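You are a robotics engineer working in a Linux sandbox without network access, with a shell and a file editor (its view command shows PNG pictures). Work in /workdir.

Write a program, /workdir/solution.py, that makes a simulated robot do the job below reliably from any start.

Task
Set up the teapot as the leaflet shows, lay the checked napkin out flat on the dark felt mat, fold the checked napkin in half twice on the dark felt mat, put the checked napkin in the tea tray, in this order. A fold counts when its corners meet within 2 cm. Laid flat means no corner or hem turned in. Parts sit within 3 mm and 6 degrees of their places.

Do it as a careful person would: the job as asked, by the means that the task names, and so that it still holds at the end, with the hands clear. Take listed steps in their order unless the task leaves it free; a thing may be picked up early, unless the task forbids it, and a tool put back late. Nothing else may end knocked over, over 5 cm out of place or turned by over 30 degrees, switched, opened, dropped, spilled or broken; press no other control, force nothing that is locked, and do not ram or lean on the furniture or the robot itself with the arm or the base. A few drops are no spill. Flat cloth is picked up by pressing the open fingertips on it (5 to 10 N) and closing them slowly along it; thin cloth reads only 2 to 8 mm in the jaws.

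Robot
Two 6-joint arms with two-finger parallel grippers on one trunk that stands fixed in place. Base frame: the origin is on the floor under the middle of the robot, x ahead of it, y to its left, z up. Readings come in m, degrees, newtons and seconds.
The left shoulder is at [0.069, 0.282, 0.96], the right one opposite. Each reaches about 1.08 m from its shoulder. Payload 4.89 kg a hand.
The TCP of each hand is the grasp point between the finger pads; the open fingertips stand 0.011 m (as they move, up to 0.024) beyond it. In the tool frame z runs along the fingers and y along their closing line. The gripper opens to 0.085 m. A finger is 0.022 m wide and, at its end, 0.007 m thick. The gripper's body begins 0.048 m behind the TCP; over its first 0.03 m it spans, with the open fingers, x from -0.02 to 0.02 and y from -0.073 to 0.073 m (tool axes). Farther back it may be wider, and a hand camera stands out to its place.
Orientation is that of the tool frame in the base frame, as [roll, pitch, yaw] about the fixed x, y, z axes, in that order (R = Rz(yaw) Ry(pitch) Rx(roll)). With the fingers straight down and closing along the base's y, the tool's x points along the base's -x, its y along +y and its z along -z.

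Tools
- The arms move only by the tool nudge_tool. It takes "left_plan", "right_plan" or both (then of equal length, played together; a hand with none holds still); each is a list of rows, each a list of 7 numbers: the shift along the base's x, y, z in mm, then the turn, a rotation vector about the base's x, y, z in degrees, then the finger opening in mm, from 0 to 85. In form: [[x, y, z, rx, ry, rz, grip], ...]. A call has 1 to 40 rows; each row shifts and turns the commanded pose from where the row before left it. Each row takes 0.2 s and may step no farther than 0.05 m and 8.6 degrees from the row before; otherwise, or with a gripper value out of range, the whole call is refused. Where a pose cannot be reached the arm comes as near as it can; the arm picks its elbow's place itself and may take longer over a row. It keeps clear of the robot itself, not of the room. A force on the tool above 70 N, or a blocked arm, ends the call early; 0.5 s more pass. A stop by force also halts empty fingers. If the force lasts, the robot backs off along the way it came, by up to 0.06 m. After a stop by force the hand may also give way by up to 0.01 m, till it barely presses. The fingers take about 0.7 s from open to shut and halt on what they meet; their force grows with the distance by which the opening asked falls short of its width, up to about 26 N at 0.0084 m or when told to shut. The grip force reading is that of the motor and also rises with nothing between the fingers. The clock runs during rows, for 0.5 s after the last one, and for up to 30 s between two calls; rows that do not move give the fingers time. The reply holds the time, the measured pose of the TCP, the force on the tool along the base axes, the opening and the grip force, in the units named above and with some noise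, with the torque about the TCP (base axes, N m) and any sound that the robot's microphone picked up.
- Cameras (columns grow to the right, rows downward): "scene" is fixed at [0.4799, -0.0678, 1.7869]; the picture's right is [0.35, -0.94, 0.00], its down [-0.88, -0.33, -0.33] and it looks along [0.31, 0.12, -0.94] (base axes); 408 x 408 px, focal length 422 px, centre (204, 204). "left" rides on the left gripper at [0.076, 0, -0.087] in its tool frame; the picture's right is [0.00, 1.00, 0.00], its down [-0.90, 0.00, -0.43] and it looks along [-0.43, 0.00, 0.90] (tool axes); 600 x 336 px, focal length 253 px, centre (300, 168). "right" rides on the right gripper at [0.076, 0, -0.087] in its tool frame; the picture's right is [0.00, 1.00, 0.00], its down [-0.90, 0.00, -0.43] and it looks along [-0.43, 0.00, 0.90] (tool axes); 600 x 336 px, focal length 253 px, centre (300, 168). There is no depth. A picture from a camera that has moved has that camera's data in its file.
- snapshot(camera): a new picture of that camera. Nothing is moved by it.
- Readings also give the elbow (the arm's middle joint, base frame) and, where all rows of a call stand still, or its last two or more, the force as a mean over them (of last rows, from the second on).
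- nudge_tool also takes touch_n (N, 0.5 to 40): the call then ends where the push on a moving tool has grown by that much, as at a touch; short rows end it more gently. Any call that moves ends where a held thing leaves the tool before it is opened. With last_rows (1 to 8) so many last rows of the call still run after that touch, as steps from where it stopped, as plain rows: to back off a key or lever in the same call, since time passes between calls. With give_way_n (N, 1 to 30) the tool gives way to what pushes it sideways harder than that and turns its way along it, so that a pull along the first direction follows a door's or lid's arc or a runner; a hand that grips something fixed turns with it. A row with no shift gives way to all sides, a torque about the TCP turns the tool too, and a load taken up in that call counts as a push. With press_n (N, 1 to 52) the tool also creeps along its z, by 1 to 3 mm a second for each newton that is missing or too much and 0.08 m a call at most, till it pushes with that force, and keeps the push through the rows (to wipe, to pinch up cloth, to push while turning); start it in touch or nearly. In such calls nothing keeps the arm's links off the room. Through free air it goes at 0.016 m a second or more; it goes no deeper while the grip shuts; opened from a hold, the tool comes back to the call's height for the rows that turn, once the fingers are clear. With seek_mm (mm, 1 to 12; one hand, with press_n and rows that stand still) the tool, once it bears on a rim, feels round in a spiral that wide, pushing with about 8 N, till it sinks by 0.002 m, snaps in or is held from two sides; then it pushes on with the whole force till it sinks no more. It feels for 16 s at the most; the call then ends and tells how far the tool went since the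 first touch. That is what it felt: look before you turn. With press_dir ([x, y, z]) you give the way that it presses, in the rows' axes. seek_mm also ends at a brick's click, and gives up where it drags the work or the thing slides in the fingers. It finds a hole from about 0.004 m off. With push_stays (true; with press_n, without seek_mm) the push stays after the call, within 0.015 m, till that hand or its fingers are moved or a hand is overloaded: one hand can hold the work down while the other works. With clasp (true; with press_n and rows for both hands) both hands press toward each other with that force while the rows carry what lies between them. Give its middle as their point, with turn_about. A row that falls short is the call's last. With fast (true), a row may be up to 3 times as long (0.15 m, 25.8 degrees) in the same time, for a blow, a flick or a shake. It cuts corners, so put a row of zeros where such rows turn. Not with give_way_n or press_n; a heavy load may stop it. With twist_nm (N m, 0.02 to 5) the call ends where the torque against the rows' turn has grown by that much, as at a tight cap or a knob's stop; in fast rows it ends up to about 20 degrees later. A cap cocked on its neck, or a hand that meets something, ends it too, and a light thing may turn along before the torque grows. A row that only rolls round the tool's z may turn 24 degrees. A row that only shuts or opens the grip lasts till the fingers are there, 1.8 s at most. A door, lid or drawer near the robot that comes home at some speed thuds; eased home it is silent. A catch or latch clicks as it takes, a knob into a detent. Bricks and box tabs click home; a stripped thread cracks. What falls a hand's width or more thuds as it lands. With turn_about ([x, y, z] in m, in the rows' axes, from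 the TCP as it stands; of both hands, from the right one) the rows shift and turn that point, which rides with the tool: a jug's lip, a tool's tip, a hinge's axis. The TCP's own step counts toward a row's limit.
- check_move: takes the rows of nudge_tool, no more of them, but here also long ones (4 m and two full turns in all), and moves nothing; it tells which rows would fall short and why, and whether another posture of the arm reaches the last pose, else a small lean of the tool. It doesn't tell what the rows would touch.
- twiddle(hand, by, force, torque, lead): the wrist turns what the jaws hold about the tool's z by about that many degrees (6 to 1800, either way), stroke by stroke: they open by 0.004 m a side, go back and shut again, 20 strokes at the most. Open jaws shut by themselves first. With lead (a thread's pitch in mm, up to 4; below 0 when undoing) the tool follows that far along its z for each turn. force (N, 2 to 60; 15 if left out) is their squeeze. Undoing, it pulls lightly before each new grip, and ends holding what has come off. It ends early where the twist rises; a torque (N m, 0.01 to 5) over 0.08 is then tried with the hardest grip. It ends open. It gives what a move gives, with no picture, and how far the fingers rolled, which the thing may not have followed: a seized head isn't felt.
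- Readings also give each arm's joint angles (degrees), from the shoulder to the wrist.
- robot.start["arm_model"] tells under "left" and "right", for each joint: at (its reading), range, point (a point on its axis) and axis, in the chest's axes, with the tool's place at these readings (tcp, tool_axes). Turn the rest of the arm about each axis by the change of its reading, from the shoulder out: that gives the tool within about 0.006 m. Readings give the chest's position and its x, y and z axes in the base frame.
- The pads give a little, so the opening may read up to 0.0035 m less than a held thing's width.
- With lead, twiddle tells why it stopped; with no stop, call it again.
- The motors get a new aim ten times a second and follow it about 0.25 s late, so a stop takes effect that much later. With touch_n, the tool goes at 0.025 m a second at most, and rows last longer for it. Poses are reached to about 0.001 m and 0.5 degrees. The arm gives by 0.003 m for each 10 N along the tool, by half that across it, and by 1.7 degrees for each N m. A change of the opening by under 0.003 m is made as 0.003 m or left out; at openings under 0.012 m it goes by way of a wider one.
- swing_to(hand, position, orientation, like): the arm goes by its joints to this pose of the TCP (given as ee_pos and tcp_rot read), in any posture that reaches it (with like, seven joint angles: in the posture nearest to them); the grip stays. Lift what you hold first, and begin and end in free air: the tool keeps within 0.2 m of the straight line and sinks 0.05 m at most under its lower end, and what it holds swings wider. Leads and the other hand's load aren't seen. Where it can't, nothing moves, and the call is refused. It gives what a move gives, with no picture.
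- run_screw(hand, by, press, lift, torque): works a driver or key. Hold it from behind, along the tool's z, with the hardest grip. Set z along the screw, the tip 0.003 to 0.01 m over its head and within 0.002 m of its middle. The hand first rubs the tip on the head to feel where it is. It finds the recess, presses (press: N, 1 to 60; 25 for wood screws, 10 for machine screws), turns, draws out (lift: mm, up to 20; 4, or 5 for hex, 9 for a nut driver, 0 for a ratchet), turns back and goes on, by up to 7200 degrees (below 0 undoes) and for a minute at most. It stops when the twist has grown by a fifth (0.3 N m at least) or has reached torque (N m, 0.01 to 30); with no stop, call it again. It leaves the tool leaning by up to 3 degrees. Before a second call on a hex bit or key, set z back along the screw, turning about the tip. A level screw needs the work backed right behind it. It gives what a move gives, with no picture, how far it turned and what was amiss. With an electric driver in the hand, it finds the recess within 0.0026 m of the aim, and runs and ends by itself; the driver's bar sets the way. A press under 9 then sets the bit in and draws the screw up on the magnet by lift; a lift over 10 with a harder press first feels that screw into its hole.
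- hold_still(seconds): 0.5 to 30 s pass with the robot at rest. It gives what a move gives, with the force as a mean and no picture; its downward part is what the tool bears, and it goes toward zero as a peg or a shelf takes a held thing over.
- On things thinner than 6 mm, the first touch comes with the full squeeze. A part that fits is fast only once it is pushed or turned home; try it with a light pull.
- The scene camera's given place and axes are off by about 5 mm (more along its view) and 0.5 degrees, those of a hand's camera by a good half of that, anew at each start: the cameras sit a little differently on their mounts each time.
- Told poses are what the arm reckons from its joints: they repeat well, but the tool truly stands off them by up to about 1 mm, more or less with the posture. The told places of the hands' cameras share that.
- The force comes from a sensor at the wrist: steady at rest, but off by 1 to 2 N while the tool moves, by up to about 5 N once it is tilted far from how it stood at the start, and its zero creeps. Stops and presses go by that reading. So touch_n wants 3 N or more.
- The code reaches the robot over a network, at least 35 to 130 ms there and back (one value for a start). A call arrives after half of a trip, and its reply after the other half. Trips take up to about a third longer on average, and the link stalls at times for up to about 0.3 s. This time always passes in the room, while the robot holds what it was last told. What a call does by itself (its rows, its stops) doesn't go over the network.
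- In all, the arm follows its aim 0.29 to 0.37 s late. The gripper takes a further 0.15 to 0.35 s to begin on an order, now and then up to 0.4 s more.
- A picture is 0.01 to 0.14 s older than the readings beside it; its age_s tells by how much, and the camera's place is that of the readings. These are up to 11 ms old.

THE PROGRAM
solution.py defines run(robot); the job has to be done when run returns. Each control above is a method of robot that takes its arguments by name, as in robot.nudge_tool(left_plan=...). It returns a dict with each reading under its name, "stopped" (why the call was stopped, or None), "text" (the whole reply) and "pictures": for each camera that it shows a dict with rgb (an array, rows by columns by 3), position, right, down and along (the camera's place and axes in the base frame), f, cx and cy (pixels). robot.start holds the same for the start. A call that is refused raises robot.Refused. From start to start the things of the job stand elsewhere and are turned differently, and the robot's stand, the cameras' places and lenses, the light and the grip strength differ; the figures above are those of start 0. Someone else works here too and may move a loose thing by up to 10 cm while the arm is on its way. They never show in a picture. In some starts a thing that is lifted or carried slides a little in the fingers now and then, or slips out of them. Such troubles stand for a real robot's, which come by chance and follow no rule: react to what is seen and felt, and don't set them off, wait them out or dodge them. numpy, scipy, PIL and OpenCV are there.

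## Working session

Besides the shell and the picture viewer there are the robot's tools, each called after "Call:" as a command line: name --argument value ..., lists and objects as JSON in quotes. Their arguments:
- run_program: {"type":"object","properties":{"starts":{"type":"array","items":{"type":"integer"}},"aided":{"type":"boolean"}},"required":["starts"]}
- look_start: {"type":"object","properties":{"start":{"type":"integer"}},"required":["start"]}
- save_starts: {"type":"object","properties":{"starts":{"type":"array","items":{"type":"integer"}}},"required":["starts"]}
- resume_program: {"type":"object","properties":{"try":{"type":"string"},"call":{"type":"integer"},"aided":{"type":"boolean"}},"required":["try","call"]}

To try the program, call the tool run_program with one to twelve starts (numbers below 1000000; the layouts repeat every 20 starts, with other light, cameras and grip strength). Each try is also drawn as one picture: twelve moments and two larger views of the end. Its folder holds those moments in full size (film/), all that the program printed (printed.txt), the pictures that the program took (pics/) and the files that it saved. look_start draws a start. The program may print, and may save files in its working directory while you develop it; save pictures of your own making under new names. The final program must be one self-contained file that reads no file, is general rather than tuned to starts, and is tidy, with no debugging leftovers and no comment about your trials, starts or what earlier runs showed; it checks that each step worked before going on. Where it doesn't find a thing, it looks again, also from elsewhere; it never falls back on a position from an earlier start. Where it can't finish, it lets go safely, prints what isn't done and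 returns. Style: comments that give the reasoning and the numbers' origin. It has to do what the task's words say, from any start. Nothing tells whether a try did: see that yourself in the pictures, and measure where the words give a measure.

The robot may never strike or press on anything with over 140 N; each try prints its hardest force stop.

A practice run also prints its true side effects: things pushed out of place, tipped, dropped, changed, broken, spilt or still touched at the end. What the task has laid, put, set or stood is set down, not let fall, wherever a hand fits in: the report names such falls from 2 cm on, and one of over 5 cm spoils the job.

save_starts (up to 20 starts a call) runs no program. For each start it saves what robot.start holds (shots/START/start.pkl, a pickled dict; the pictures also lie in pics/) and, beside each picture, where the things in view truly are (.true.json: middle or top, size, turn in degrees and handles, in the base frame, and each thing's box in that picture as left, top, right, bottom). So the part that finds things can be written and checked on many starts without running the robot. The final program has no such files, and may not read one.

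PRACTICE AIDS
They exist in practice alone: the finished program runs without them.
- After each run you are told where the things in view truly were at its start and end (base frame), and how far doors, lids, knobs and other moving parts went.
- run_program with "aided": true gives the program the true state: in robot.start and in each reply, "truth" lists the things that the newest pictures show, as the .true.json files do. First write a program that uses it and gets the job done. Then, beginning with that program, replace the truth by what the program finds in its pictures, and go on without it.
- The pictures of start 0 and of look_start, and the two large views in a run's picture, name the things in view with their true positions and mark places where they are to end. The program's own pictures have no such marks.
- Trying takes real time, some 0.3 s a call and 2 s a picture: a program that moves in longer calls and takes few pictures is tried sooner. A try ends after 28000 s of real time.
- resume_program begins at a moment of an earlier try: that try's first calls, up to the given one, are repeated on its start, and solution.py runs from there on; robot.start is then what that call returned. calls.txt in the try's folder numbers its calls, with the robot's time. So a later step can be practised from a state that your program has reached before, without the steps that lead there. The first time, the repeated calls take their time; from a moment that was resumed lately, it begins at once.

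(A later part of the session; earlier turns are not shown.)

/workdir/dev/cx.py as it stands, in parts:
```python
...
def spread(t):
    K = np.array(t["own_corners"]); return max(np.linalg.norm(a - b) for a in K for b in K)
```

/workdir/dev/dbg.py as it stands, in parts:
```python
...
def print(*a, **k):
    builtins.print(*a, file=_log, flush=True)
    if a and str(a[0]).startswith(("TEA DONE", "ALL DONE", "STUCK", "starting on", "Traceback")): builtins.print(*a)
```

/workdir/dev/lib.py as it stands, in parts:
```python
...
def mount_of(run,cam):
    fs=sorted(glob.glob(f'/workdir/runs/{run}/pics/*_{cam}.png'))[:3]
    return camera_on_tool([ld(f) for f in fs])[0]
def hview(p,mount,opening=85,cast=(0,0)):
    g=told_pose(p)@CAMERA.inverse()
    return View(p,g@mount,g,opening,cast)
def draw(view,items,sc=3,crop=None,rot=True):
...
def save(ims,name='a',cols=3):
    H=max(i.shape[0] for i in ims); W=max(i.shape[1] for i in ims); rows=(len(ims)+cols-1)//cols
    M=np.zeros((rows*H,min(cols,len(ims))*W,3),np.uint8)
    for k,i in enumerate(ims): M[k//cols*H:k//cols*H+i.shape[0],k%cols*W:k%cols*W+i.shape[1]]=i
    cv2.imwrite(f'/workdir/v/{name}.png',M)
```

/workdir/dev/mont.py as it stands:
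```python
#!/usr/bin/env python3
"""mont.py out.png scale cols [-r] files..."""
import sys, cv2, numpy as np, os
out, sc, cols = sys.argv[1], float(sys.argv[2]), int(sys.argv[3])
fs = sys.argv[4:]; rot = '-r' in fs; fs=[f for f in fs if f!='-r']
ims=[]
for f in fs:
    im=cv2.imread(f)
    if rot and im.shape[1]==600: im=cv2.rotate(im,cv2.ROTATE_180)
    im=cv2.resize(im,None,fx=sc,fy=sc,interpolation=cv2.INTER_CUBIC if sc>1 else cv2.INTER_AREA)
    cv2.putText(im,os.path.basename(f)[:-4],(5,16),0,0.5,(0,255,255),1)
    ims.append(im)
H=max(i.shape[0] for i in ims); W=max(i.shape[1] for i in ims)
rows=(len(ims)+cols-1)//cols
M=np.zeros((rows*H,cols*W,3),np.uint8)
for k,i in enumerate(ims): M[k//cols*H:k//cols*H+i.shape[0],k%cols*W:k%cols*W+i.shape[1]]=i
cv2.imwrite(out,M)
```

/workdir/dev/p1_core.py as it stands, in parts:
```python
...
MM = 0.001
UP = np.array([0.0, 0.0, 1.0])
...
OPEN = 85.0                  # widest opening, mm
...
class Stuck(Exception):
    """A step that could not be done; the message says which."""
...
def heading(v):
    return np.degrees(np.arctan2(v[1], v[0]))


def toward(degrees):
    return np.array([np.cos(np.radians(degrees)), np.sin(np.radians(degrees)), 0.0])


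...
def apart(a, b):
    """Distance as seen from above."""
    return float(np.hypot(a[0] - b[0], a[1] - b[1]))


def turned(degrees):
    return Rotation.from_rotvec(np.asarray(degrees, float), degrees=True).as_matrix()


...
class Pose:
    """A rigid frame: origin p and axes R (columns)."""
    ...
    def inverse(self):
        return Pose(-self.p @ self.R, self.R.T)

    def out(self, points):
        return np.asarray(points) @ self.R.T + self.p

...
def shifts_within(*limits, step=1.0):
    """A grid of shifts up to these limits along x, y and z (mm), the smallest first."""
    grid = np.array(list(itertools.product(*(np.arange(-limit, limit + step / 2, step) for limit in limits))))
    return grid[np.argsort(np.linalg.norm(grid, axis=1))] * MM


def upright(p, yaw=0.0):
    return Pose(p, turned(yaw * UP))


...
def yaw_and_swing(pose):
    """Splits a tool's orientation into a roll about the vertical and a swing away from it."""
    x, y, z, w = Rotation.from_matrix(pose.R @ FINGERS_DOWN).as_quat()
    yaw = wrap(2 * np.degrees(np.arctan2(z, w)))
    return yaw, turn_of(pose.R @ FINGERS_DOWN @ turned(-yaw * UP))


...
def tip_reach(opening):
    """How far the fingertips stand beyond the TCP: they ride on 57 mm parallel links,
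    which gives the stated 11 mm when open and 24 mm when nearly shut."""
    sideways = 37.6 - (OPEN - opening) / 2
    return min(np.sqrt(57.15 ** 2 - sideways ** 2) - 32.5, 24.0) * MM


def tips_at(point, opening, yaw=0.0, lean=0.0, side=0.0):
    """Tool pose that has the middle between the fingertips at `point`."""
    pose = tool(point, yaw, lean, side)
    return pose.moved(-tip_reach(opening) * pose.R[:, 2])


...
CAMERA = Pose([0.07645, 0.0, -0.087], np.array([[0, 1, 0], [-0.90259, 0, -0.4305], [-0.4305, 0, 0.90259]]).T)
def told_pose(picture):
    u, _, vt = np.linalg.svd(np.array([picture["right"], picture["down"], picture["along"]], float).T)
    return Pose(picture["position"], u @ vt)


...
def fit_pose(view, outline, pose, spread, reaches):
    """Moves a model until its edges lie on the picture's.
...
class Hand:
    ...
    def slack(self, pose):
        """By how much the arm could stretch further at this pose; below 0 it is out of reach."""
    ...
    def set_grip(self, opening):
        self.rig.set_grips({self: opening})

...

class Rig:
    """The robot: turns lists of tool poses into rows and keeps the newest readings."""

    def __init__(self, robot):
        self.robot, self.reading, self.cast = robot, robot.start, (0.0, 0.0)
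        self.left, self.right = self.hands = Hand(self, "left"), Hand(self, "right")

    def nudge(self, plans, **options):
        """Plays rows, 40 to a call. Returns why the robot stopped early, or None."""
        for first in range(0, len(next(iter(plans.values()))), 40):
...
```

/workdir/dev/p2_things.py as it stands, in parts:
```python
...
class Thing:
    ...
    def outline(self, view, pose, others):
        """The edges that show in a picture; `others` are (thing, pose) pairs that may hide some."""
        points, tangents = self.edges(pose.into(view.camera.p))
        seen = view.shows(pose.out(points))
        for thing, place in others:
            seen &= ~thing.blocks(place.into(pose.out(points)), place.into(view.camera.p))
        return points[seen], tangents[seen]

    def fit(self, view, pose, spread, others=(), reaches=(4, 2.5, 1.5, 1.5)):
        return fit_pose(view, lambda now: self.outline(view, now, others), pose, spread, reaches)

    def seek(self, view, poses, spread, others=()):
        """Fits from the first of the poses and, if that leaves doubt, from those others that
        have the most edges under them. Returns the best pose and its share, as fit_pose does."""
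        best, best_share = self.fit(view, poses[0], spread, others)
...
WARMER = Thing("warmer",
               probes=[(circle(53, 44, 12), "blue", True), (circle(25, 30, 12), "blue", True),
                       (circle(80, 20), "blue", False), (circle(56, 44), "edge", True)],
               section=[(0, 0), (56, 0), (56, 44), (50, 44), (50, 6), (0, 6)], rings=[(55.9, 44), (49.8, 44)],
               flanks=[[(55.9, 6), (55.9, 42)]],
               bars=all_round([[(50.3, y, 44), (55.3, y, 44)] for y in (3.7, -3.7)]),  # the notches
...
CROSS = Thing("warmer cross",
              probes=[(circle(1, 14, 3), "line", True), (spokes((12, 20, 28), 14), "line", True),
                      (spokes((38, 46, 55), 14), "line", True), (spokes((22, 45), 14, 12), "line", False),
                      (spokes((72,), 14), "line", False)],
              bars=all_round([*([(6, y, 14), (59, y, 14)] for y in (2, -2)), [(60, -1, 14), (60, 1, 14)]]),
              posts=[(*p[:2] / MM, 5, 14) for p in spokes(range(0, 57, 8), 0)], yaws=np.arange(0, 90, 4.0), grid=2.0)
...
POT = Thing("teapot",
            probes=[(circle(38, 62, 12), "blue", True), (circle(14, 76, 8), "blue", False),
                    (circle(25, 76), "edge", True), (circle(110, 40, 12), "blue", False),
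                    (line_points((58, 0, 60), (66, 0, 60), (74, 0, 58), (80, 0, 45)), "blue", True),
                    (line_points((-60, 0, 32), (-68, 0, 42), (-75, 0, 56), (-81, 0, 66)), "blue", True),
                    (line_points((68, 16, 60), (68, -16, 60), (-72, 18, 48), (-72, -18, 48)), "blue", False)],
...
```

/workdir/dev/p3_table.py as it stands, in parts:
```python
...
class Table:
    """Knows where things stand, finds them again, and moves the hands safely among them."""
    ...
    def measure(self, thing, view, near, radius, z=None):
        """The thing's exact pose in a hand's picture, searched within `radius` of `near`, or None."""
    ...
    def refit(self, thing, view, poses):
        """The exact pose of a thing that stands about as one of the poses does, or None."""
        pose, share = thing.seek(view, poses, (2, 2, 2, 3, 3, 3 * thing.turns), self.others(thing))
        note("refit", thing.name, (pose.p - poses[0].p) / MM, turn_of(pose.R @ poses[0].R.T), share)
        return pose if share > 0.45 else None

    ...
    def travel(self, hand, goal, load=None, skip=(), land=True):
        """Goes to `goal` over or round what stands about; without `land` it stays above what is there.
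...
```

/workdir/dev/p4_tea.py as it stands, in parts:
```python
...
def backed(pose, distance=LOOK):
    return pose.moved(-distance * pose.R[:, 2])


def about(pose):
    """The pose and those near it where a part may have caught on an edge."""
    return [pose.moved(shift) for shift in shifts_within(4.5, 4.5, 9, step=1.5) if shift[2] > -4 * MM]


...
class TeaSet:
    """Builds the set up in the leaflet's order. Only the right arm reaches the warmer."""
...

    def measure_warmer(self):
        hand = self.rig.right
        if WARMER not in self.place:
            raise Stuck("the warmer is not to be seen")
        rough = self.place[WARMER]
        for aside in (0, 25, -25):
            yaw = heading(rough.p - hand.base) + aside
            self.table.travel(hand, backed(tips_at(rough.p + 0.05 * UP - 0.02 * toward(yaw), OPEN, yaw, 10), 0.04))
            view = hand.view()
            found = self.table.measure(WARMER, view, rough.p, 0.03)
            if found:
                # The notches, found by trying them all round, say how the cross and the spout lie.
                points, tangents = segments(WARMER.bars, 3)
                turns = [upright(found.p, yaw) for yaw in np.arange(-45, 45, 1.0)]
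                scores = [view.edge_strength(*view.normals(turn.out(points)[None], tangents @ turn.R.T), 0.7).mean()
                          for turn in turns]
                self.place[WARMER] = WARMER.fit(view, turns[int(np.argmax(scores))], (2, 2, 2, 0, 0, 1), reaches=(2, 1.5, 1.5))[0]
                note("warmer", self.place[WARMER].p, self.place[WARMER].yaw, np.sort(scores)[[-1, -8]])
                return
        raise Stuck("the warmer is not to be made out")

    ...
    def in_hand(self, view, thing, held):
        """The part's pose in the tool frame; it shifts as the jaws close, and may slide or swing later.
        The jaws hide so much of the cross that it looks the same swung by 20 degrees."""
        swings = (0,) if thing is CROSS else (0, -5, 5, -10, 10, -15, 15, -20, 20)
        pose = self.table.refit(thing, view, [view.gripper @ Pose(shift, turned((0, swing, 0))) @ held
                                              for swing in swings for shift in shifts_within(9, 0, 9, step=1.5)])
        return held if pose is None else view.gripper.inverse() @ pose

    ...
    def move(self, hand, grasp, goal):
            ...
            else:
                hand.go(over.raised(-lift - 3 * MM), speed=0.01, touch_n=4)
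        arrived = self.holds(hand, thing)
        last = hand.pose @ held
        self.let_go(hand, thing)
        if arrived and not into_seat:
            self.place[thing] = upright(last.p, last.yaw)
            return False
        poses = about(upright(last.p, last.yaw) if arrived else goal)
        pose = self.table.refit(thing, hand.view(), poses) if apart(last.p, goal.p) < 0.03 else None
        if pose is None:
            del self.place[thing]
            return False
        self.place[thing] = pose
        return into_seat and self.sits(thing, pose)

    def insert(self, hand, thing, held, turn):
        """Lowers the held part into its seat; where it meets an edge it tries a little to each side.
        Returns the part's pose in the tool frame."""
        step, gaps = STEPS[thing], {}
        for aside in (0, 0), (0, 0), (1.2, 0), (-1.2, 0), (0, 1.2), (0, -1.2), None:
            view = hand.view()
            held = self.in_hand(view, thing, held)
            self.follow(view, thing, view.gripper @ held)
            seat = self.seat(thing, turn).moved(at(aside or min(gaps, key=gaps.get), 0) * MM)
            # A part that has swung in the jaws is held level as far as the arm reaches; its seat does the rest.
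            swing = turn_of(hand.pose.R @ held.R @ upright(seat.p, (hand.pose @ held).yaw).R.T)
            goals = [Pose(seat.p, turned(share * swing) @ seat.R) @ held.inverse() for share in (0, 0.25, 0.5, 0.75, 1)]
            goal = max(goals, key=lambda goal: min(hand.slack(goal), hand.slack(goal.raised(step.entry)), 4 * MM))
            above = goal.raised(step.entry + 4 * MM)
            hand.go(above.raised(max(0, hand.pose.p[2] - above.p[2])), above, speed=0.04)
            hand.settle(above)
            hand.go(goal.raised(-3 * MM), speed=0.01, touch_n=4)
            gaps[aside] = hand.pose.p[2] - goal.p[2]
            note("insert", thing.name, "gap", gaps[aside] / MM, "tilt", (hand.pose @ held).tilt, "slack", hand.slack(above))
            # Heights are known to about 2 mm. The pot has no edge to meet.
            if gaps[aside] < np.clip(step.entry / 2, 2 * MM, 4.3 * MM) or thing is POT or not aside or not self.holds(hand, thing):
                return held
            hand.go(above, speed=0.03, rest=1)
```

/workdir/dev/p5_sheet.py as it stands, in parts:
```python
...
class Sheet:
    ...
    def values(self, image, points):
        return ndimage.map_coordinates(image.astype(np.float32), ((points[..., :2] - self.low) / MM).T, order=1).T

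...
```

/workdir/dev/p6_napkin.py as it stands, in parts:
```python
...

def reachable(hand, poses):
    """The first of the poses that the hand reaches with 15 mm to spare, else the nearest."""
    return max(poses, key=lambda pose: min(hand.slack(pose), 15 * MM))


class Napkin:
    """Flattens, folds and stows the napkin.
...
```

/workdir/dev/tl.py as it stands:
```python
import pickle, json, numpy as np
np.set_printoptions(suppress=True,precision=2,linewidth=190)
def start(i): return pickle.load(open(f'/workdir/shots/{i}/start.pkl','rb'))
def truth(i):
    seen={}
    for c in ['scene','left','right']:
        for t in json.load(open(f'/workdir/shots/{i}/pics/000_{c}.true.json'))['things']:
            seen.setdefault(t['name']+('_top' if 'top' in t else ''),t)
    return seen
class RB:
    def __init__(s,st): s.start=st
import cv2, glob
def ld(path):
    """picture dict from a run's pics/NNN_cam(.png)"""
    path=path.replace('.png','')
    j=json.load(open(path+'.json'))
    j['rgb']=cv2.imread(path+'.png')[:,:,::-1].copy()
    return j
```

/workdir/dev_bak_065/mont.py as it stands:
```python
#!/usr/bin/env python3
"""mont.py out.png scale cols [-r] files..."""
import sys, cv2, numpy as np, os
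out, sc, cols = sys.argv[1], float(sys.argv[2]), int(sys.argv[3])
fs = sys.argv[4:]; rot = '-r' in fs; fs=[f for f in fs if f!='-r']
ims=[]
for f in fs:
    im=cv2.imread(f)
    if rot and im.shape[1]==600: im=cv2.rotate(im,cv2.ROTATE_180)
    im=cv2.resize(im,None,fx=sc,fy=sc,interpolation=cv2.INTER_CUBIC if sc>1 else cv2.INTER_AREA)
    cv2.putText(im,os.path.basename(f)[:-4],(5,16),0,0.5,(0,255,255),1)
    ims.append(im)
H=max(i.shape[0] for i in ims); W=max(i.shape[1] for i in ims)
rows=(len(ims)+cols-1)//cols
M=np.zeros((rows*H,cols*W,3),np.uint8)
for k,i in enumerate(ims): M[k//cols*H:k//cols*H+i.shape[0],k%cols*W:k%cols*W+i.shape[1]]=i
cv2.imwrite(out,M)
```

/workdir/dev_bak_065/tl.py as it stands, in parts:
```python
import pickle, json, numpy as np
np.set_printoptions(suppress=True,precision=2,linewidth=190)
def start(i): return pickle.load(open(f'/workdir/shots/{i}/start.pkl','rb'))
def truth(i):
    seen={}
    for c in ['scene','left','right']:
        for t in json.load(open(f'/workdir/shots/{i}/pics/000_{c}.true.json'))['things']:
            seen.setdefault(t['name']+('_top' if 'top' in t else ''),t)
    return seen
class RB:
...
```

View /workdir/v/a.png

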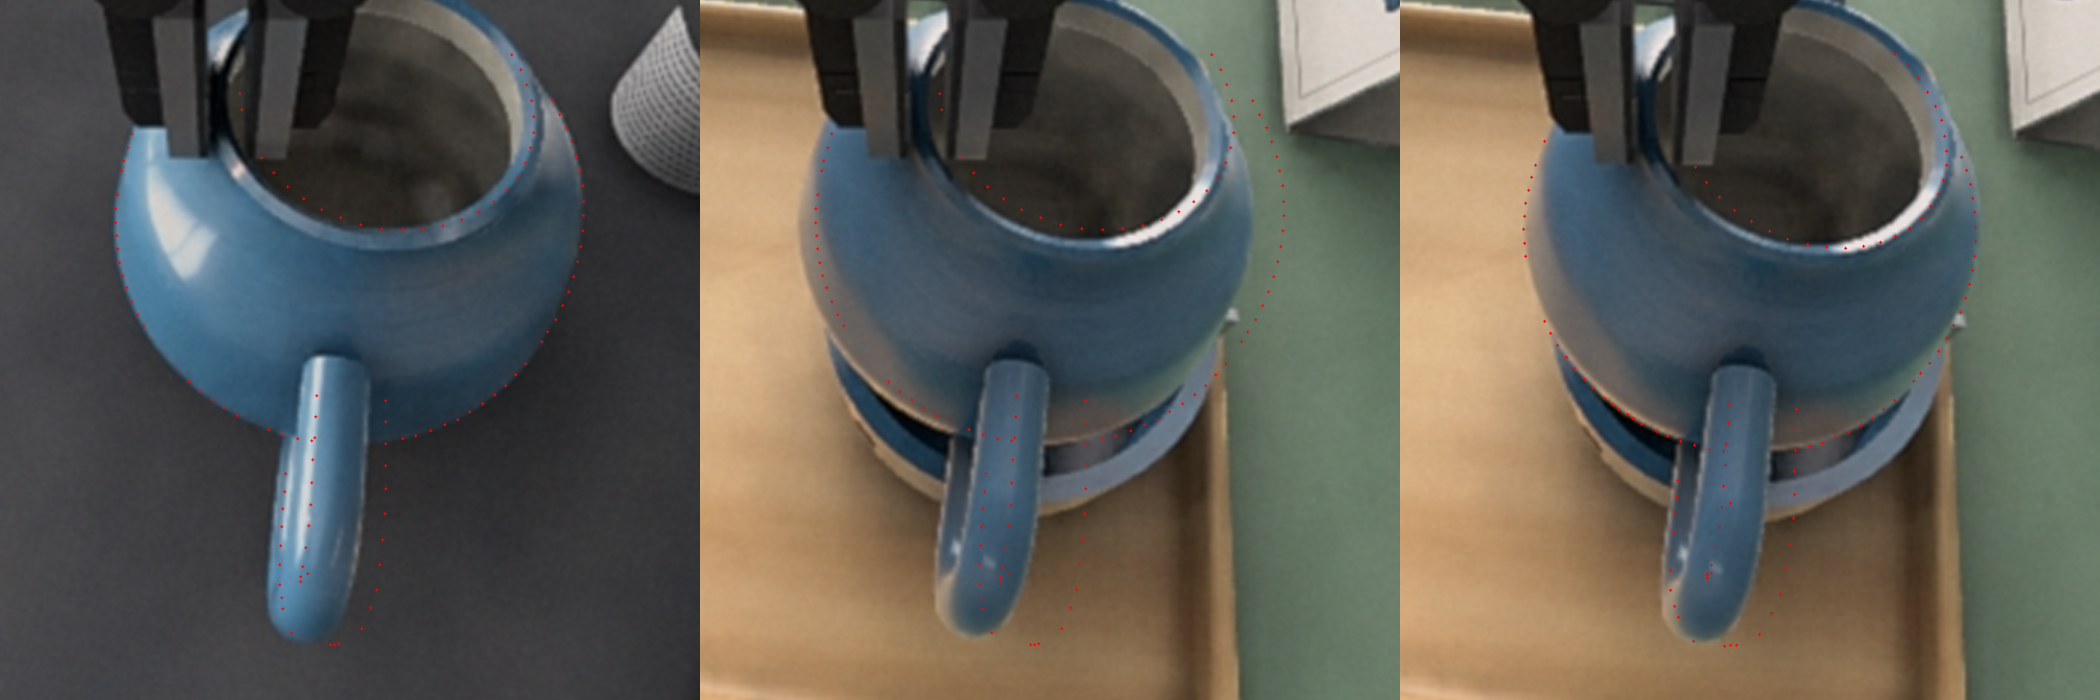

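```bash
cd /workdir/dev; cat > t21.py <<'EOF'
from lib import *
import re, time, sys, pickle
for s in map(int, sys.argv[1:]):
    run=f'069_start{s}'
    L=[l for l in open(f'/workdir/runs/{run}/log.txt') if l.startswith('measure teapot [')]
    spots={}
    for l in L:
        v=list(map(float,re.findall(r'-?\d+\.\d*',l))); spots[(round(v[0],2),round(v[1],2))]=v
    ms={c:mount_of(run,c) for c in ('left','right')}
    casts={}
    for l in open(f'/workdir/runs/{run}/log.txt'):
        if l.startswith('cal '): casts[l.split()[1]]=tuple(map(float,l.split()[-2:]))
    print('==',s,'truth yaw',truth(s)['teapot'].get('turn_deg',truth(s)['teapot']))
    for f in sorted(glob.glob(f'/workdir/runs/{run}/pics/*_left.png')+glob.glob(f'/workdir/runs/{run}/pics/*_right.png')):
        cam=f[:-4].split('_')[-1]; p=ld(f); g=told_pose(p)@CAMERA.inverse()
        for v in spots.values():
            if apart(g.p,v)<0.07 and 0.88<g.p[2]<0.91:
                view=hview(p,ms[cam],22.5,casts[cam]); out=[]
                t=time.process_time()
                for flip in (0,180):
                    r=[POT.fit(view,upright(v[:3],v[3]+flip+d),(5,5,2,3,3,5),reaches=(6,4,2.5,1.5,1.5)) for d in (0,-4,4,-8,8)]
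                    b=max(r,key=lambda x:x[1]); out.append("%7.1f %.2f -> %7.1f %.2f"%(r[0][0].yaw,r[0][1],b[0].yaw,b[1]))
                print(f[-13:],' | '.join(out),'tool yaw %.0f'%yaw_and_swing(g)[0], 'dt %.2f'%(time.process_time()-t)); break
EOF
python t21.py 0 3 5 7 8 10 > /tmp/o1 2>&1 & python t21.py 11 14 16 17 18 19 > /tmp/o2 2>&1; wait; cat /tmp/o1 /tmp/o2
```

```text
== 0 truth yaw {'name': 'teapot', 'centre': [0.952, 0.131, 0.781], 'size': [0.175, 0.099, 0.076], 'yaw': -160.0, 'tilt': 0, 'foot_top_z': [0.743, 0.819], 'box': [174, 110, 211, 176]}
/112_left.png    15.2 0.70 ->    25.5 0.75 |  -160.1 0.90 ->  -160.1 0.91 tool yaw -18 dt 0.62
132_right.png  -159.3 0.95 ->  -159.3 0.95 |    21.7 0.72 ->    12.5 0.75 tool yaw 55 dt 0.64
135_right.png  -159.3 0.92 ->  -159.3 0.92 |    21.2 0.79 ->    17.0 0.84 tool yaw 10 dt 0.72
139_right.png  -159.3 0.92 ->  -159.3 0.94 |    23.8 0.72 ->    14.4 0.74 tool yaw 55 dt 0.50
142_right.png  -159.3 0.92 ->  -159.3 0.92 |    21.7 0.82 ->    17.1 0.84 tool yaw 10 dt 0.51
145_right.png  -159.3 0.95 ->  -159.3 0.95 |    23.9 0.72 ->    12.0 0.78 tool yaw 55 dt 0.51
149_right.png  -159.3 0.91 ->  -159.3 0.91 |    21.7 0.81 ->    17.1 0.85 tool yaw 10 dt 0.64
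== 3 truth yaw {'name': 'teapot', 'centre': [0.949, -0.011, 0.781], 'size': [0.175, 0.099, 0.076], 'yaw': 2.0, 'tilt': 0, 'foot_top_z': [0.743, 0.819], 'box': [199, 135, 231, 188]}
111_right.png     2.6 0.89 ->     2.7 0.89 |  -177.9 0.63 ->  -177.9 0.63 tool yaw 25 dt 0.80
== 5 truth yaw {'name': 'teapot', 'centre': [0.927, 0.021, 0.781], 'size': [0.175, 0.099, 0.076], 'yaw': -106.0, 'tilt': 0, 'foot_top_z': [0.743, 0.819], 'box': [120, 159, 182, 193]}
114_right.png  -105.6 0.95 ->  -105.5 0.95 |    72.4 0.71 ->    68.3 0.71 tool yaw 27 dt 0.82
128_right.png  -107.4 0.93 ->  -107.4 0.93 |    71.7 0.64 ->    80.8 0.69 tool yaw 30 dt 0.80
== 7 truth yaw {'name': 'teapot', 'centre': [0.948, 0.077, 0.781], 'size': [0.175, 0.099, 0.076], 'yaw': -155.0, 'tilt': 0, 'foot_top_z': [0.743, 0.819], 'box': [230, 133, 270, 176]}
/109_left.png  -154.8 0.93 ->  -154.8 0.93 |    24.5 0.76 ->    18.4 0.77 tool yaw -21 dt 0.58
/113_left.png  -154.8 0.93 ->  -154.8 0.93 |    24.5 0.73 ->    18.2 0.76 tool yaw -21 dt 0.74
128_right.png  -156.1 0.89 ->  -156.1 0.89 |    22.0 0.73 ->    19.8 0.77 tool yaw 28 dt 0.91
132_right.png  -156.2 0.87 ->  -156.2 0.87 |    25.3 0.82 ->    25.3 0.83 tool yaw 29 dt 0.89
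151_right.png  -156.0 0.10 ->  -164.5 0.17 |    22.9 0.09 ->    14.2 0.14 tool yaw 30 dt 0.89
154_right.png  -154.5 0.11 ->  -148.3 0.19 |    22.7 0.14 ->    18.2 0.21 tool yaw 30 dt 0.82
== 8 truth yaw {'name': 'teapot', 'centre': [0.93, 0.078, 0.781], 'size': [0.175, 0.099, 0.076], 'yaw': 158.0, 'tilt': 0, 'foot_top_z': [0.743, 0.819], 'box': [101, 190, 147, 243]}
/110_left.png   158.0 0.93 ->   158.0 0.93 |   -20.1 0.87 ->   -20.1 0.88 tool yaw -22 dt 0.88
/114_left.png   158.0 0.91 ->   158.0 0.91 |   -21.8 0.83 ->   -21.8 0.83 tool yaw -36 dt 0.85
/117_left.png   158.1 0.89 ->   158.1 0.89 |   -21.6 0.83 ->   -21.6 0.83 tool yaw -37 dt 0.81
134_right.png  -159.6 0.87 ->  -159.6 0.87 |    21.5 0.81 ->    16.1 0.82 tool yaw 28 dt 0.83
== 10 truth yaw {'name': 'teapot', 'centre': [0.934, 0.004, 0.781], 'size': [0.175, 0.099, 0.076], 'yaw': -88.0, 'tilt': 0, 'foot_top_z': [0.743, 0.819], 'box': [120, 161, 170, 207]}
123_right.png   -87.9 0.92 ->   -87.9 0.92 |    91.7 0.61 ->    85.2 0.69 tool yaw -4 dt 0.76
== 11 truth yaw {'name': 'teapot', 'centre': [0.908, 0.012, 0.781], 'size': [0.175, 0.099, 0.076], 'yaw': -90.0, 'tilt': 0, 'foot_top_z': [0.743, 0.819], 'box': [141, 135, 209, 172]}
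/111_left.png   -90.5 0.90 ->   -90.5 0.90 |    89.7 0.66 ->    84.4 0.70 tool yaw -56 dt 0.72
116_right.png   -90.0 0.90 ->   -89.9 0.91 |    89.8 0.65 ->    83.8 0.69 tool yaw 27 dt 0.58
== 14 truth yaw {'name': 'teapot', 'centre': [0.962, -0.059, 0.781], 'size': [0.175, 0.099, 0.076], 'yaw': -4.0, 'tilt': 0, 'foot_top_z': [0.743, 0.819], 'box': [207, 107, 241, 159]}
112_right.png    -3.9 0.73 ->    -3.9 0.75 |   174.9 0.56 ->   167.4 0.59 tool yaw 22 dt 0.53
== 16 truth yaw {'name': 'teapot', 'centre': [0.973, 0.07, 0.781], 'size': [0.175, 0.099, 0.076], 'yaw': -123.0, 'tilt': 0, 'foot_top_z': [0.743, 0.819], 'box': [76, 207, 145, 245]}
/112_left.png  -123.1 0.95 ->  -123.2 0.95 |    57.0 0.64 ->    48.3 0.74 tool yaw -21 dt 0.55
132_right.png  -170.6 0.90 ->  -170.6 0.90 |     9.7 0.78 ->     9.7 0.80 tool yaw 30 dt 0.62
== 17 truth yaw {'name': 'teapot', 'centre': [0.935, 0.087, 0.781], 'size': [0.175, 0.099, 0.076], 'yaw': 85.0, 'tilt': 0, 'foot_top_z': [0.743, 0.819], 'box': [203, 99, 247, 145]}
/116_left.png    85.0 0.91 ->    84.9 0.91 |   -92.5 0.69 ->   -88.4 0.71 tool yaw -36 dt 0.79
133_right.png    37.2 0.86 ->    37.2 0.86 |  -144.1 0.76 ->  -144.1 0.76 tool yaw 30 dt 0.78
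== 18 truth yaw {'name': 'teapot', 'centre': [0.907, 0.058, 0.781], 'size': [0.175, 0.099, 0.076], 'yaw': -93.0, 'tilt': 0, 'foot_top_z': [0.743, 0.819], 'box': [204, 125, 238, 179]}
/108_left.png   -93.0 0.90 ->   -93.0 0.90 |    85.2 0.66 ->    79.7 0.67 tool yaw -23 dt 0.83
113_right.png   -92.8 0.92 ->   -92.8 0.93 |    85.3 0.66 ->    80.1 0.71 tool yaw 29 dt 0.85
== 19 truth yaw {'name': 'teapot', 'centre': [0.964, -0.008, 0.781], 'size': [0.175, 0.099, 0.076], 'yaw': 7.0, 'tilt': 0, 'foot_top_z': [0.743, 0.819], 'box': [159, 106, 195, 164]}
/114_left.png     7.1 0.94 ->     7.1 0.95 |  -173.1 0.70 ->   179.7 0.72 tool yaw -25 dt 0.55
134_right.png     3.0 0.97 ->     3.0 0.98 |  -178.3 0.72 ->   177.6 0.77 tool yaw 30 dt 0.56
153_right.png   -58.7 0.90 ->   -58.7 0.90 |   120.3 0.65 ->   114.9 0.71 tool yaw 28 dt 0.55
```

```bash
cd /workdir/dev; python - <<'EOF'
import re
p='p2_things.py'; s=open(p).read()
s=s.replace('''    def fit(self, view, pose, spread, others=(), reaches=(4, 2.5, 1.5, 1.5)):
        return fit_pose(view, lambda now: self.outline(view, now, others), pose, spread, reaches)
''','''    def fit(self, view, pose, spread, others=(), reaches=(4, 2.5, 1.5, 1.5)):
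        """The highlight along a glazed tube passes for its edge, so several turns are tried."""
        turns = (0, -4, 4, -8, 8) if self.tubes and spread[5] else (0,)
        return max((fit_pose(view, lambda now: self.outline(view, now, others), pose @ upright((0, 0, 0), turn), spread, reaches)
                    for turn in turns), key=lambda fit: fit[1])
''')
open(p,'w').write(s)
p='p4_tea.py'; s=open(p).read()
s=s.replace('''    def measure_warmer(self):
        hand = self.rig.right
        if WARMER not in self.place:
            raise Stuck("the warmer is not to be seen")
        rough = self.place[WARMER]
        for aside in (0, 25, -25):
            yaw = heading(rough.p - hand.base) + aside
            self.table.travel(hand, backed(tips_at(rough.p + 0.05 * UP - 0.02 * toward(yaw), OPEN, yaw, 10), 0.04))
            view = hand.view()
''','''    def overlook(self, point, aside=0):
        """The right hand's picture of what lies under `point`, from the robot's side."""
        hand = self.rig.right
        yaw = heading(point - hand.base) + aside
        hand.set_grip(OPEN)
        self.table.travel(hand, reachable(hand, (backed(tips_at(point - 0.02 * toward(yaw), OPEN, yaw, lean), 0.04)
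                                                 for lean in (10, 15, 20, 25))))
        return hand.view()

    def measure_warmer(self):
        if WARMER not in self.place:
            raise Stuck("the warmer is not to be seen")
        rough = self.place[WARMER]
        for aside in (0, 25, -25):
            view = self.overlook(rough.p + 0.05 * UP, aside)
''')
s=s.replace('''        The jaws hide so much of the cross that it looks the same swung by 20 degrees."""
        swings = (0,) if thing is CROSS else (0, -5, 5, -10, 10, -15, 15, -20, 20)
        pose = self.table.refit(thing, view, [view.gripper @ Pose(shift, turned((0, swing, 0))) @ held
                                              for swing in swings for shift in shifts_within(9, 0, 9, step=1.5)])
''','''        The jaws hide so much of the cross that it looks the same swung by 20 degrees. The pot
        hangs by one side of its rim, so it can also sag sideways."""
        swings = (0,) if thing is CROSS else (0, -5, 5, -10, 10, -15, 15, -20, 20)
        sags = (0, -3, 3, -6, 6, -9, 9) if thing is POT else (0,)
        grip = Pose((0, 0, tip_reach(view.opening) - 4 * MM))
        pose = self.table.refit(thing, view, [view.gripper @ grip @ Pose(shift, turned((sag, swing, 0))) @ grip.inverse() @ held
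                                              for sag in sags for swing in swings for shift in shifts_within(9, 0, 9, step=1.5)])
''')
s=s.replace('''        poses = about(upright(last.p, last.yaw) if arrived else goal)
        pose = self.table.refit(thing, hand.view(), poses) if apart(last.p, goal.p) < 0.03 else None
        if pose is None:
''','''        pose = self.on_seat(hand, thing, upright(last.p, last.yaw) if arrived else goal) if apart(last.p, goal.p) < 0.03 else None
        if pose is None:
''')
s=s.replace('''    def insert(self, hand, thing, held, turn):''','''    def on_seat(self, hand, thing, near):
        """Measures a part that has just been let go at about this pose; None if it is not there."""
        if thing is POT:  # end on, as the hand sees it, spout and handle look much alike
            return self.table.measure(thing, self.overlook(near.p + 0.085 * UP), near.p, 0.03)
        view = hand.view()
        return self.table.refit(thing, view, about(near)) or self.table.measure(thing, view, near.p, 0.03)

    def insert(self, hand, thing, held, turn):''')
open(p,'w').write(s)
# move reachable to core
p='p6_napkin.py'; s=open(p).read()
blk='''def reachable(hand, poses):
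    """The first of the poses that the hand reaches with 15 mm to spare, else the nearest."""
    return max(poses, key=lambda pose: min(hand.slack(pose), 15 * MM))


'''
s=s.replace(blk,''); open(p,'w').write(s)
p='p1_core.py'; s=open(p).read()
s=s.replace('class Rig:\n',blk+'class Rig:\n'); open(p,'w').write(s)
EOF
cat > t22.py <<'EOF'
from lib import *
import time
def note(*w): print(*w)
class T: pass
for run,n0,n1,n2,p0 in (('069_start8',143,147,157,upright((0.8289,-0.0126,0.754),-159.5)),('069_start0',154,159,169,upright((0.7079,0.1309,0.754),-159.3))):
    m=mount_of(run,'right')
    tb=Table(None); ts=TeaSet(tb)
    v=hview(ld(f'/workdir/runs/{run}/pics/{n0}_right'),m,6.9)
    t=time.process_time(); held=ts.in_hand(v,POT,v.gripper.inverse()@p0); print(time.process_time()-t)
    ims=[draw(v,[(POT,v.gripper@held)],crop=700)]
    v=hview(ld(f'/workdir/runs/{run}/pics/{n1}_right'),m,6.9)
    held=ts.in_hand(v,POT,held); ims.append(draw(v,[(POT,v.gripper@held)],crop=700))
    v=hview(ld(f'/workdir/runs/{run}/pics/{n2}_right'),m,18.5)
    w=truth(int(run[9:])); c=[t for k,t in w.items() if 'warmer' in k and 'cross' not in k][0]; print(c)
    pose=tb.measure(POT,v,np.array([0.971,c['centre'][1],0.7955]),0.03)
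    if pose: ims.append(draw(v,[(POT,pose)],crop=700))
    save(ims,'a' if run[-1]=='8' else 'b')
EOF
python t22.py; python mont.py /workdir/v/c.png 0.7 1 /workdir/v/a.png /workdir/v/b.png
```

```text
refit teapot [-0.71  0.94 -0.59] [-0.22 -0.19 -1.65] 0.8793103448275862
0.40392783199999993
refit teapot [-6.85 -0.79 -5.5 ] [-1.21  5.19 -1.67] 0.8333333333333334Traceback (most recent call last):
  File "/workdir/dev/t22.py", line 14, in <module>
    w=truth(int(run[9:])); c=[t for k,t in w.items() if 'warmer' in k and 'cross' not in k][0]; print(c)
                             ~~~~~~~~~~~~~~~~~~~~~~~~~~~~~~~~~~~~~~~~~~~~~~~~~~~~~~~~~~~~~~^^^
IndexError: list index out of range
```

View /workdir/v/c.png

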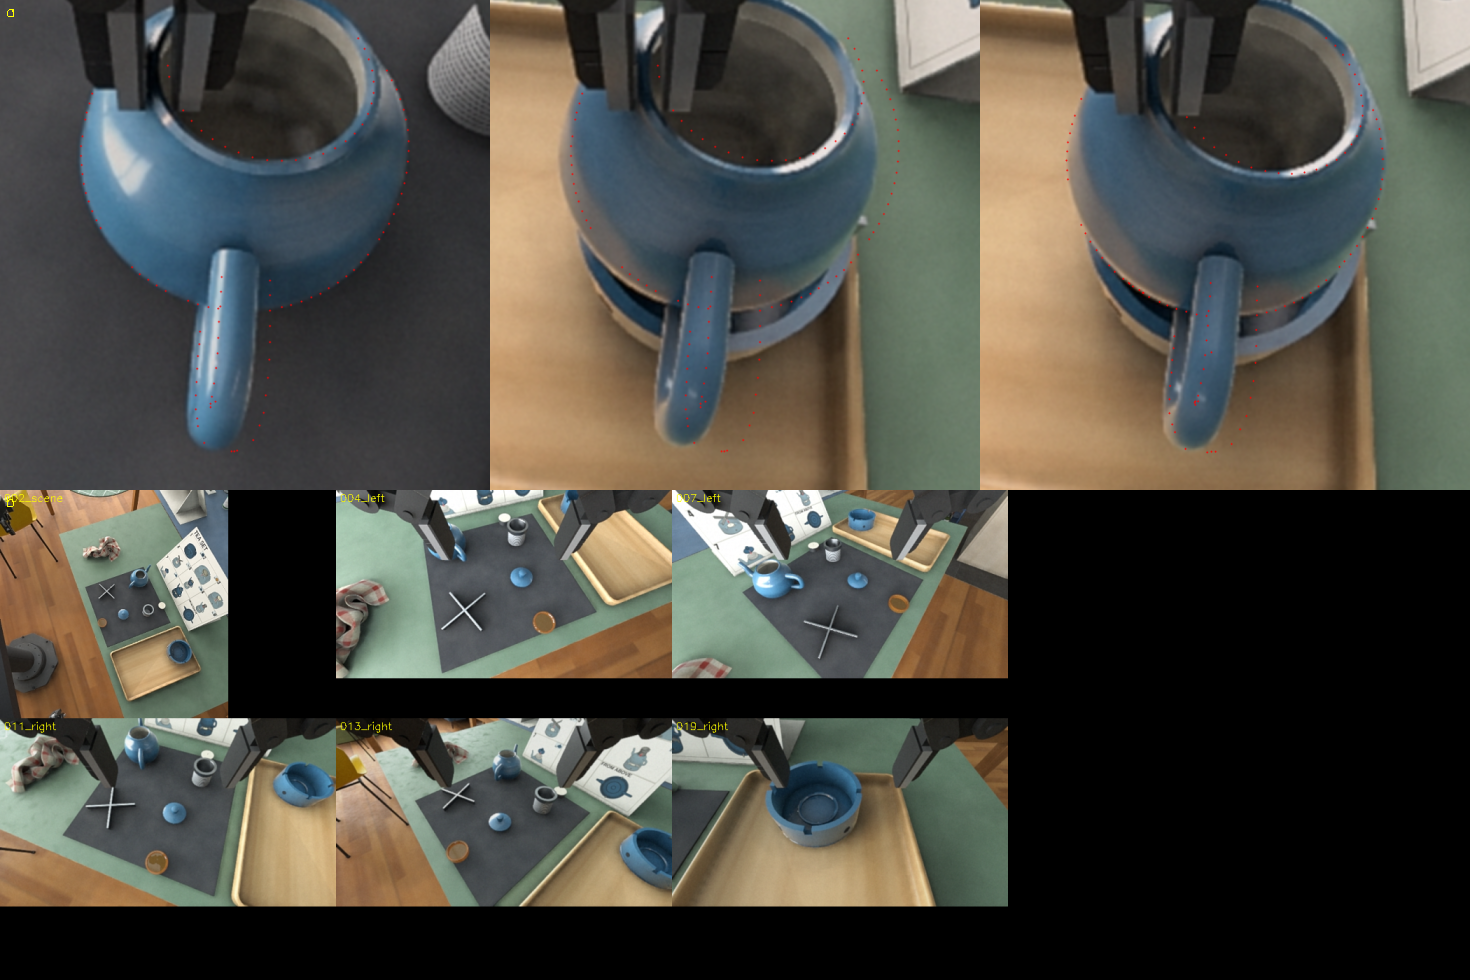

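```bash
cd /workdir/dev; sed -i "s/    w=truth(int.*/    c={'centre':[0,-0.36 if run[-1]=='8' else -0.26]}/" t22.py; python t22.py && python mont.py /workdir/v/c.png 0.7 1 /workdir/v/a.png /workdir/v/b.png
```

```text
refit teapot [-0.71  0.94 -0.59] [-0.22 -0.19 -1.65] 0.8793103448275862
0.5325032329999997
refit teapot [-6.85 -0.79 -5.5 ] [-1.21  5.19 -1.67] 0.8333333333333334
measure teapot (array([ 0.96, -0.38,  0.8 ]), np.float64(-91.23117877085402), np.float64(0.8280604750219082)) 0.7845303867403315
refit teapot [-0.6   0.75  1.46] [ 0.03  0.31 -2.22] 0.8467741935483871
2.7539883140000008
refit teapot [-0.34 -0.35 -1.44] [-0.79  0.56  0.05] 0.8333333333333334
measure teapot (array([ 0.97, -0.26,  0.8 ]), np.float64(-95.083415431646), np.float64(0.48273493436221976)) 0.875
```

View /workdir/v/c.png

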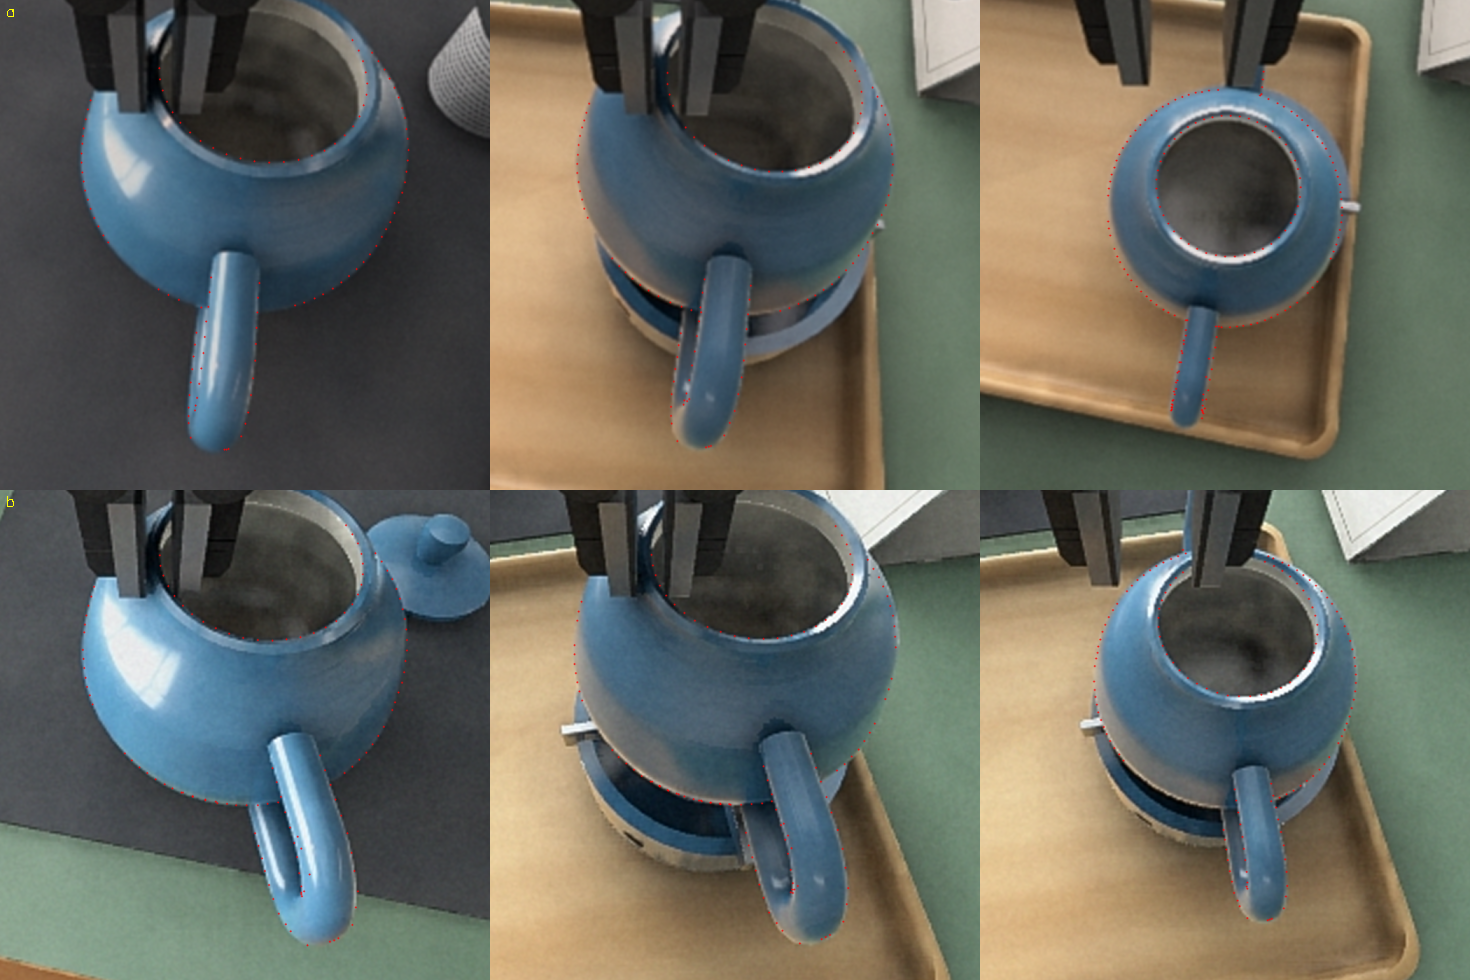

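```bash
cd /workdir/dev; cat brief.py; python brief.py 069 0 3 5 7 10 11 14 16 17 18 19; cat log.sh show.sh
```

```text
import sys,re,ast,numpy as np,glob
run=sys.argv[1]
for s in sys.argv[2:]:
    out=[];K=None;n=''
    for l in open(f'/workdir/runs/{run}_start{s}/log.txt'):
        l=l.strip()
        m=re.match(r'(\d+)(\w+) t ([\d.]+) .*?K (\[\[.*?\]\])',l)
        if m: n=m[1];K=np.array(ast.literal_eval(m[4]));t=float(m[3]); 
        if m and m[2] in('f2no',): out.append('f2no')
        if l.startswith('flat?'):
            w=l.split(); b=re.findall(r'\[.*?\]',l); out.append(f'[{n}]{w[1]}/{int(float(w[2])*1000)}{"" if w[3]=="True" else "OUT"}b{b[1].replace(" ","")}')
        elif l.startswith('folded?'):
            h=re.findall(r'[\d.]+',l); D=np.linalg.norm(K[:,None]-K,axis=2)
            d=np.sort(D,1)[:,1].max() if D.max()>150 else D.max()
            out.append(f'F[{n}]{float(h[0])*1000:.0f}x{float(h[1])*1000:.0f}=>{d:.0f}(z{K[:,2].max()-744})')
        elif l.startswith('shut'): out.append('s'+'+'.join(x[0]+y for x,y in re.findall(r"'(\w+)', ([\d.]+)",l)))
        elif l.startswith('kite'): out.append('kite'+l.split()[1])
        elif l.startswith(('lost','REACH','STUCK','starting','ALL','TEA')): out.append('<'+l[:60].replace('starting on the napkin again','AGAIN')+'>')
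    print(s,':',' '.join(out))
0 : <TEA DONE 360.5> sl2.0 kite0.331 sr2.0 sl2.0 [11]0.848/15OUTb[1,12,0,0] [13]0.975/7OUTb[0,10,0,0] [14]0.976/8b[0,10,0,0] sl2.0+r2.4 F[16]142x284=>29(z6) sr2.0+l0.7 f2no sr2.4+l2.4 F[26]180x181=>104(z5) <AGAIN: the corners do not meet> sl0.0 sl2.0 kite0.246 sr2.7 sl2.4 <lost stopped in row 4 (left hand): the arm was blocked (hand> <AGAIN: the napkin slipped> <STUCK TimeUp()>
3 : <TEA DONE 293.3> sl2.0 kite0.311 sr2.0 sl1.7 [11]0.78/31b[4,8,14,0] [12]0.875/23b[0,4,12,0] [13]0.886/20b[1,5,9,0] sl0.0 sl1.7 kite0.321 sr0.0 sr2.0 sl2.0 [27]0.698/32b[3,2,0,1] [28]0.831/23b[4,1,0,0] sl2.0 kite0.343 sr2.0 sl2.0 [40]0.789/43OUTb[1,1,17,0] [42]0.973/8OUTb[0,3,0,0] <STUCK TimeUp()>
5 : <TEA DONE 324.0> sl2.4 kite0.339 sr6.7 sl1.9 [11]0.779/37b[3,6,0,0] [12]0.967/6b[1,6,0,0] sl1.9+r1.9 F[15]142x284=>24(z22) sr1.6+l3.5 F[21]144x146=>21(z17) sr6.1 F[24]141x146=>25(z16) <ALL DONE 632.1>
7 : <TEA DONE 366.0> sl2.3 kite0.3 sr2.1 sl2.8 sl1.6 [12]0.82/47b[0,0,0,32] [13]0.928/16b[0,0,9,6] [15]0.878/25OUTb[0,0,0,5] [16]0.994/3b[0,0,6,3] sl2.1+r2.1 F[19]142x281=>32(z24) sr2.1+l2.3 f2no sr2.1+l2.8 F[29]144x149=>43(z3) sr2.1 F[32]145x160=>28(z5) <AGAIN: the corners do not meet> sl2.1 kite0.204 sr2.8 <STUCK TimeUp()>
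10 : <TEA DONE 305.9> sl2.5 kite0.339 sr2.0 sl2.0 [11]0.828/37b[0,1,0,0] [12]0.919/21b[0,1,3,0] [13]0.979/5b[0,2,5,0] sl2.5+r2.0 F[15]140x283=>7(z5) sr2.0+l2.5 F[21]144x149=>15(z8) sr6.5 F[24]150x153=>19(z15) <ALL DONE 620.8>
11 : <TEA DONE 305.2> sl2.4 kite0.336 sr2.4 sl2.4 [11]0.797/21b[0,13,0,0] [13]0.963/8b[0,4,0,0] [14]0.965/9b[0,4,0,0] sl2.0+r2.0 F[16]140x283=>9(z6) sr1.5+l2.4 f2no sr2.4+l2.8 F[26]142x146=>9(z5) sr6.0 <lost stopped in row 6 (right hand): the held thing left the > <AGAIN: the napkin slipped> sl0.0 sl2.8 kite0.245 <AGAIN: a corner could not be pinched > sl2.0 kite0.242 <AGAIN: a corner could not be pinched > sl9.9 kite0.309 sr1.3 <STUCK TimeUp()>
14 : <TEA DONE 290.1> sl2.4 kite0.331 sr8.0 sl2.4 [11]0.751/30b[1,13,0,0] [13]0.982/7OUTb[0,4,0,1] [14]0.987/7b[0,4,0,0] sl2.0+r2.0 F[17]142x281=>3(z1) sr2.0+l1.6 f2no sr2.7+l5.2 F[27]143x144=>9(z2) sr4.8 F[30]141x144=>6(z6) <ALL DONE 676.8>
16 : <TEA DONE 325.9> sl2.3 kite0.32 sr2.0 sl2.6 sl0.0 sl3.6 kite0.315 sr2.0 sl2.3 [23]0.809/23b[0,4,0,7] [24]0.967/13b[0,3,0,0] [25]0.983/8b[0,4,0,0] sl2.0+r2.0 F[27]142x281=>4(z4) sr4.0+l5.0 F[33]143x145=>23(z8) sr4.3 F[36]144x145=>11(z8) <ALL DONE 824.9>
17 : <TEA DONE 337.6> sl2.3 kite0.319 sr2.1 sl2.1 [11]0.813/22b[0,13,0,0] [13]0.977/10b[0,5,0,0] [14]0.982/9b[0,5,0,0] [15]0.984/8b[0,6,0,0] sl2.1+r2.1 F[18]142x280=>6(z6) sr1.6+l2.8 F[24]142x149=>11(z3) sr4.8 F[27]146x148=>12(z10) <ALL DONE 695.7>
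18 : <TEA DONE 284.8> sl2.5 kite0.328 sr2.1 sl2.1 [11]0.807/32b[1,11,0,0] [13]0.96/9b[0,5,0,0] [14]0.967/7b[0,4,0,0] sl2.1+r2.1 F[16]140x281=>29(z6) sr1.5+l2.1 f2no sr1.5+l2.9 f2no sr2.5+l2.9 F[30]143x153=>33(z4) sr1.5 F[32]143x157=>33(z3) sr1.5 F[34]144x159=>33(z2) <AGAIN: the corners do not meet> sl1.5 sl2.5 kite0.225 sr2.5 sl1.5 sl2.1 [47]0.696/7b[10,4,1,0] <STUCK TimeUp()>
19 : <TEA DONE 372.8> sl2.0 kite0.331 sr2.0 sl2.0 [11]0.838/19OUTb[1,10,0,0] [13]0.968/11b[0,5,0,0] [14]0.97/11b[0,5,0,0] [15]0.974/10b[0,5,0,0] [16]0.973/12b[0,3,0,0] [17]0.978/10b[0,5,0,0] sl1.6 kite0.315 sr0.0 sr2.0 sl2.0 [30]0.772/48b[3,0,0,0] [31]0.966/9b[5,0,0,0] sl2.0+r2.0 F[33]143x282=>16(z12) <STUCK TimeUp()>
#!/bin/bash
# log.sh run from to : compact log between numbered pictures
awk -v a=$2 -v b=$3 '/^[0-9]+[a-z]/{n=$1+0} n>=a && n<=b' /workdir/runs/$1/log.txt | sed -E 's/np.float64\(([-0-9.]{1,5})[0-9]*\)/\1/g; s/array//g; s/, /,/g; s/ +/ /g' | grep -vE "${4:-^xxx}" | cut -c1-170
#!/bin/bash
# show.sh run from to scale cols : montage of numbered pictures
cd /workdir/runs/$1
python /workdir/dev/mont.py /workdir/v/${6:-a}.png ${4:-0.7} ${5:-7} $(ls [0-9]*.png | awk -v a=$2 -v b=$3 '{n=$0+0; if (n>=a && n<=b) print n, $0}' | sort -n | cut -d' ' -f2)
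```

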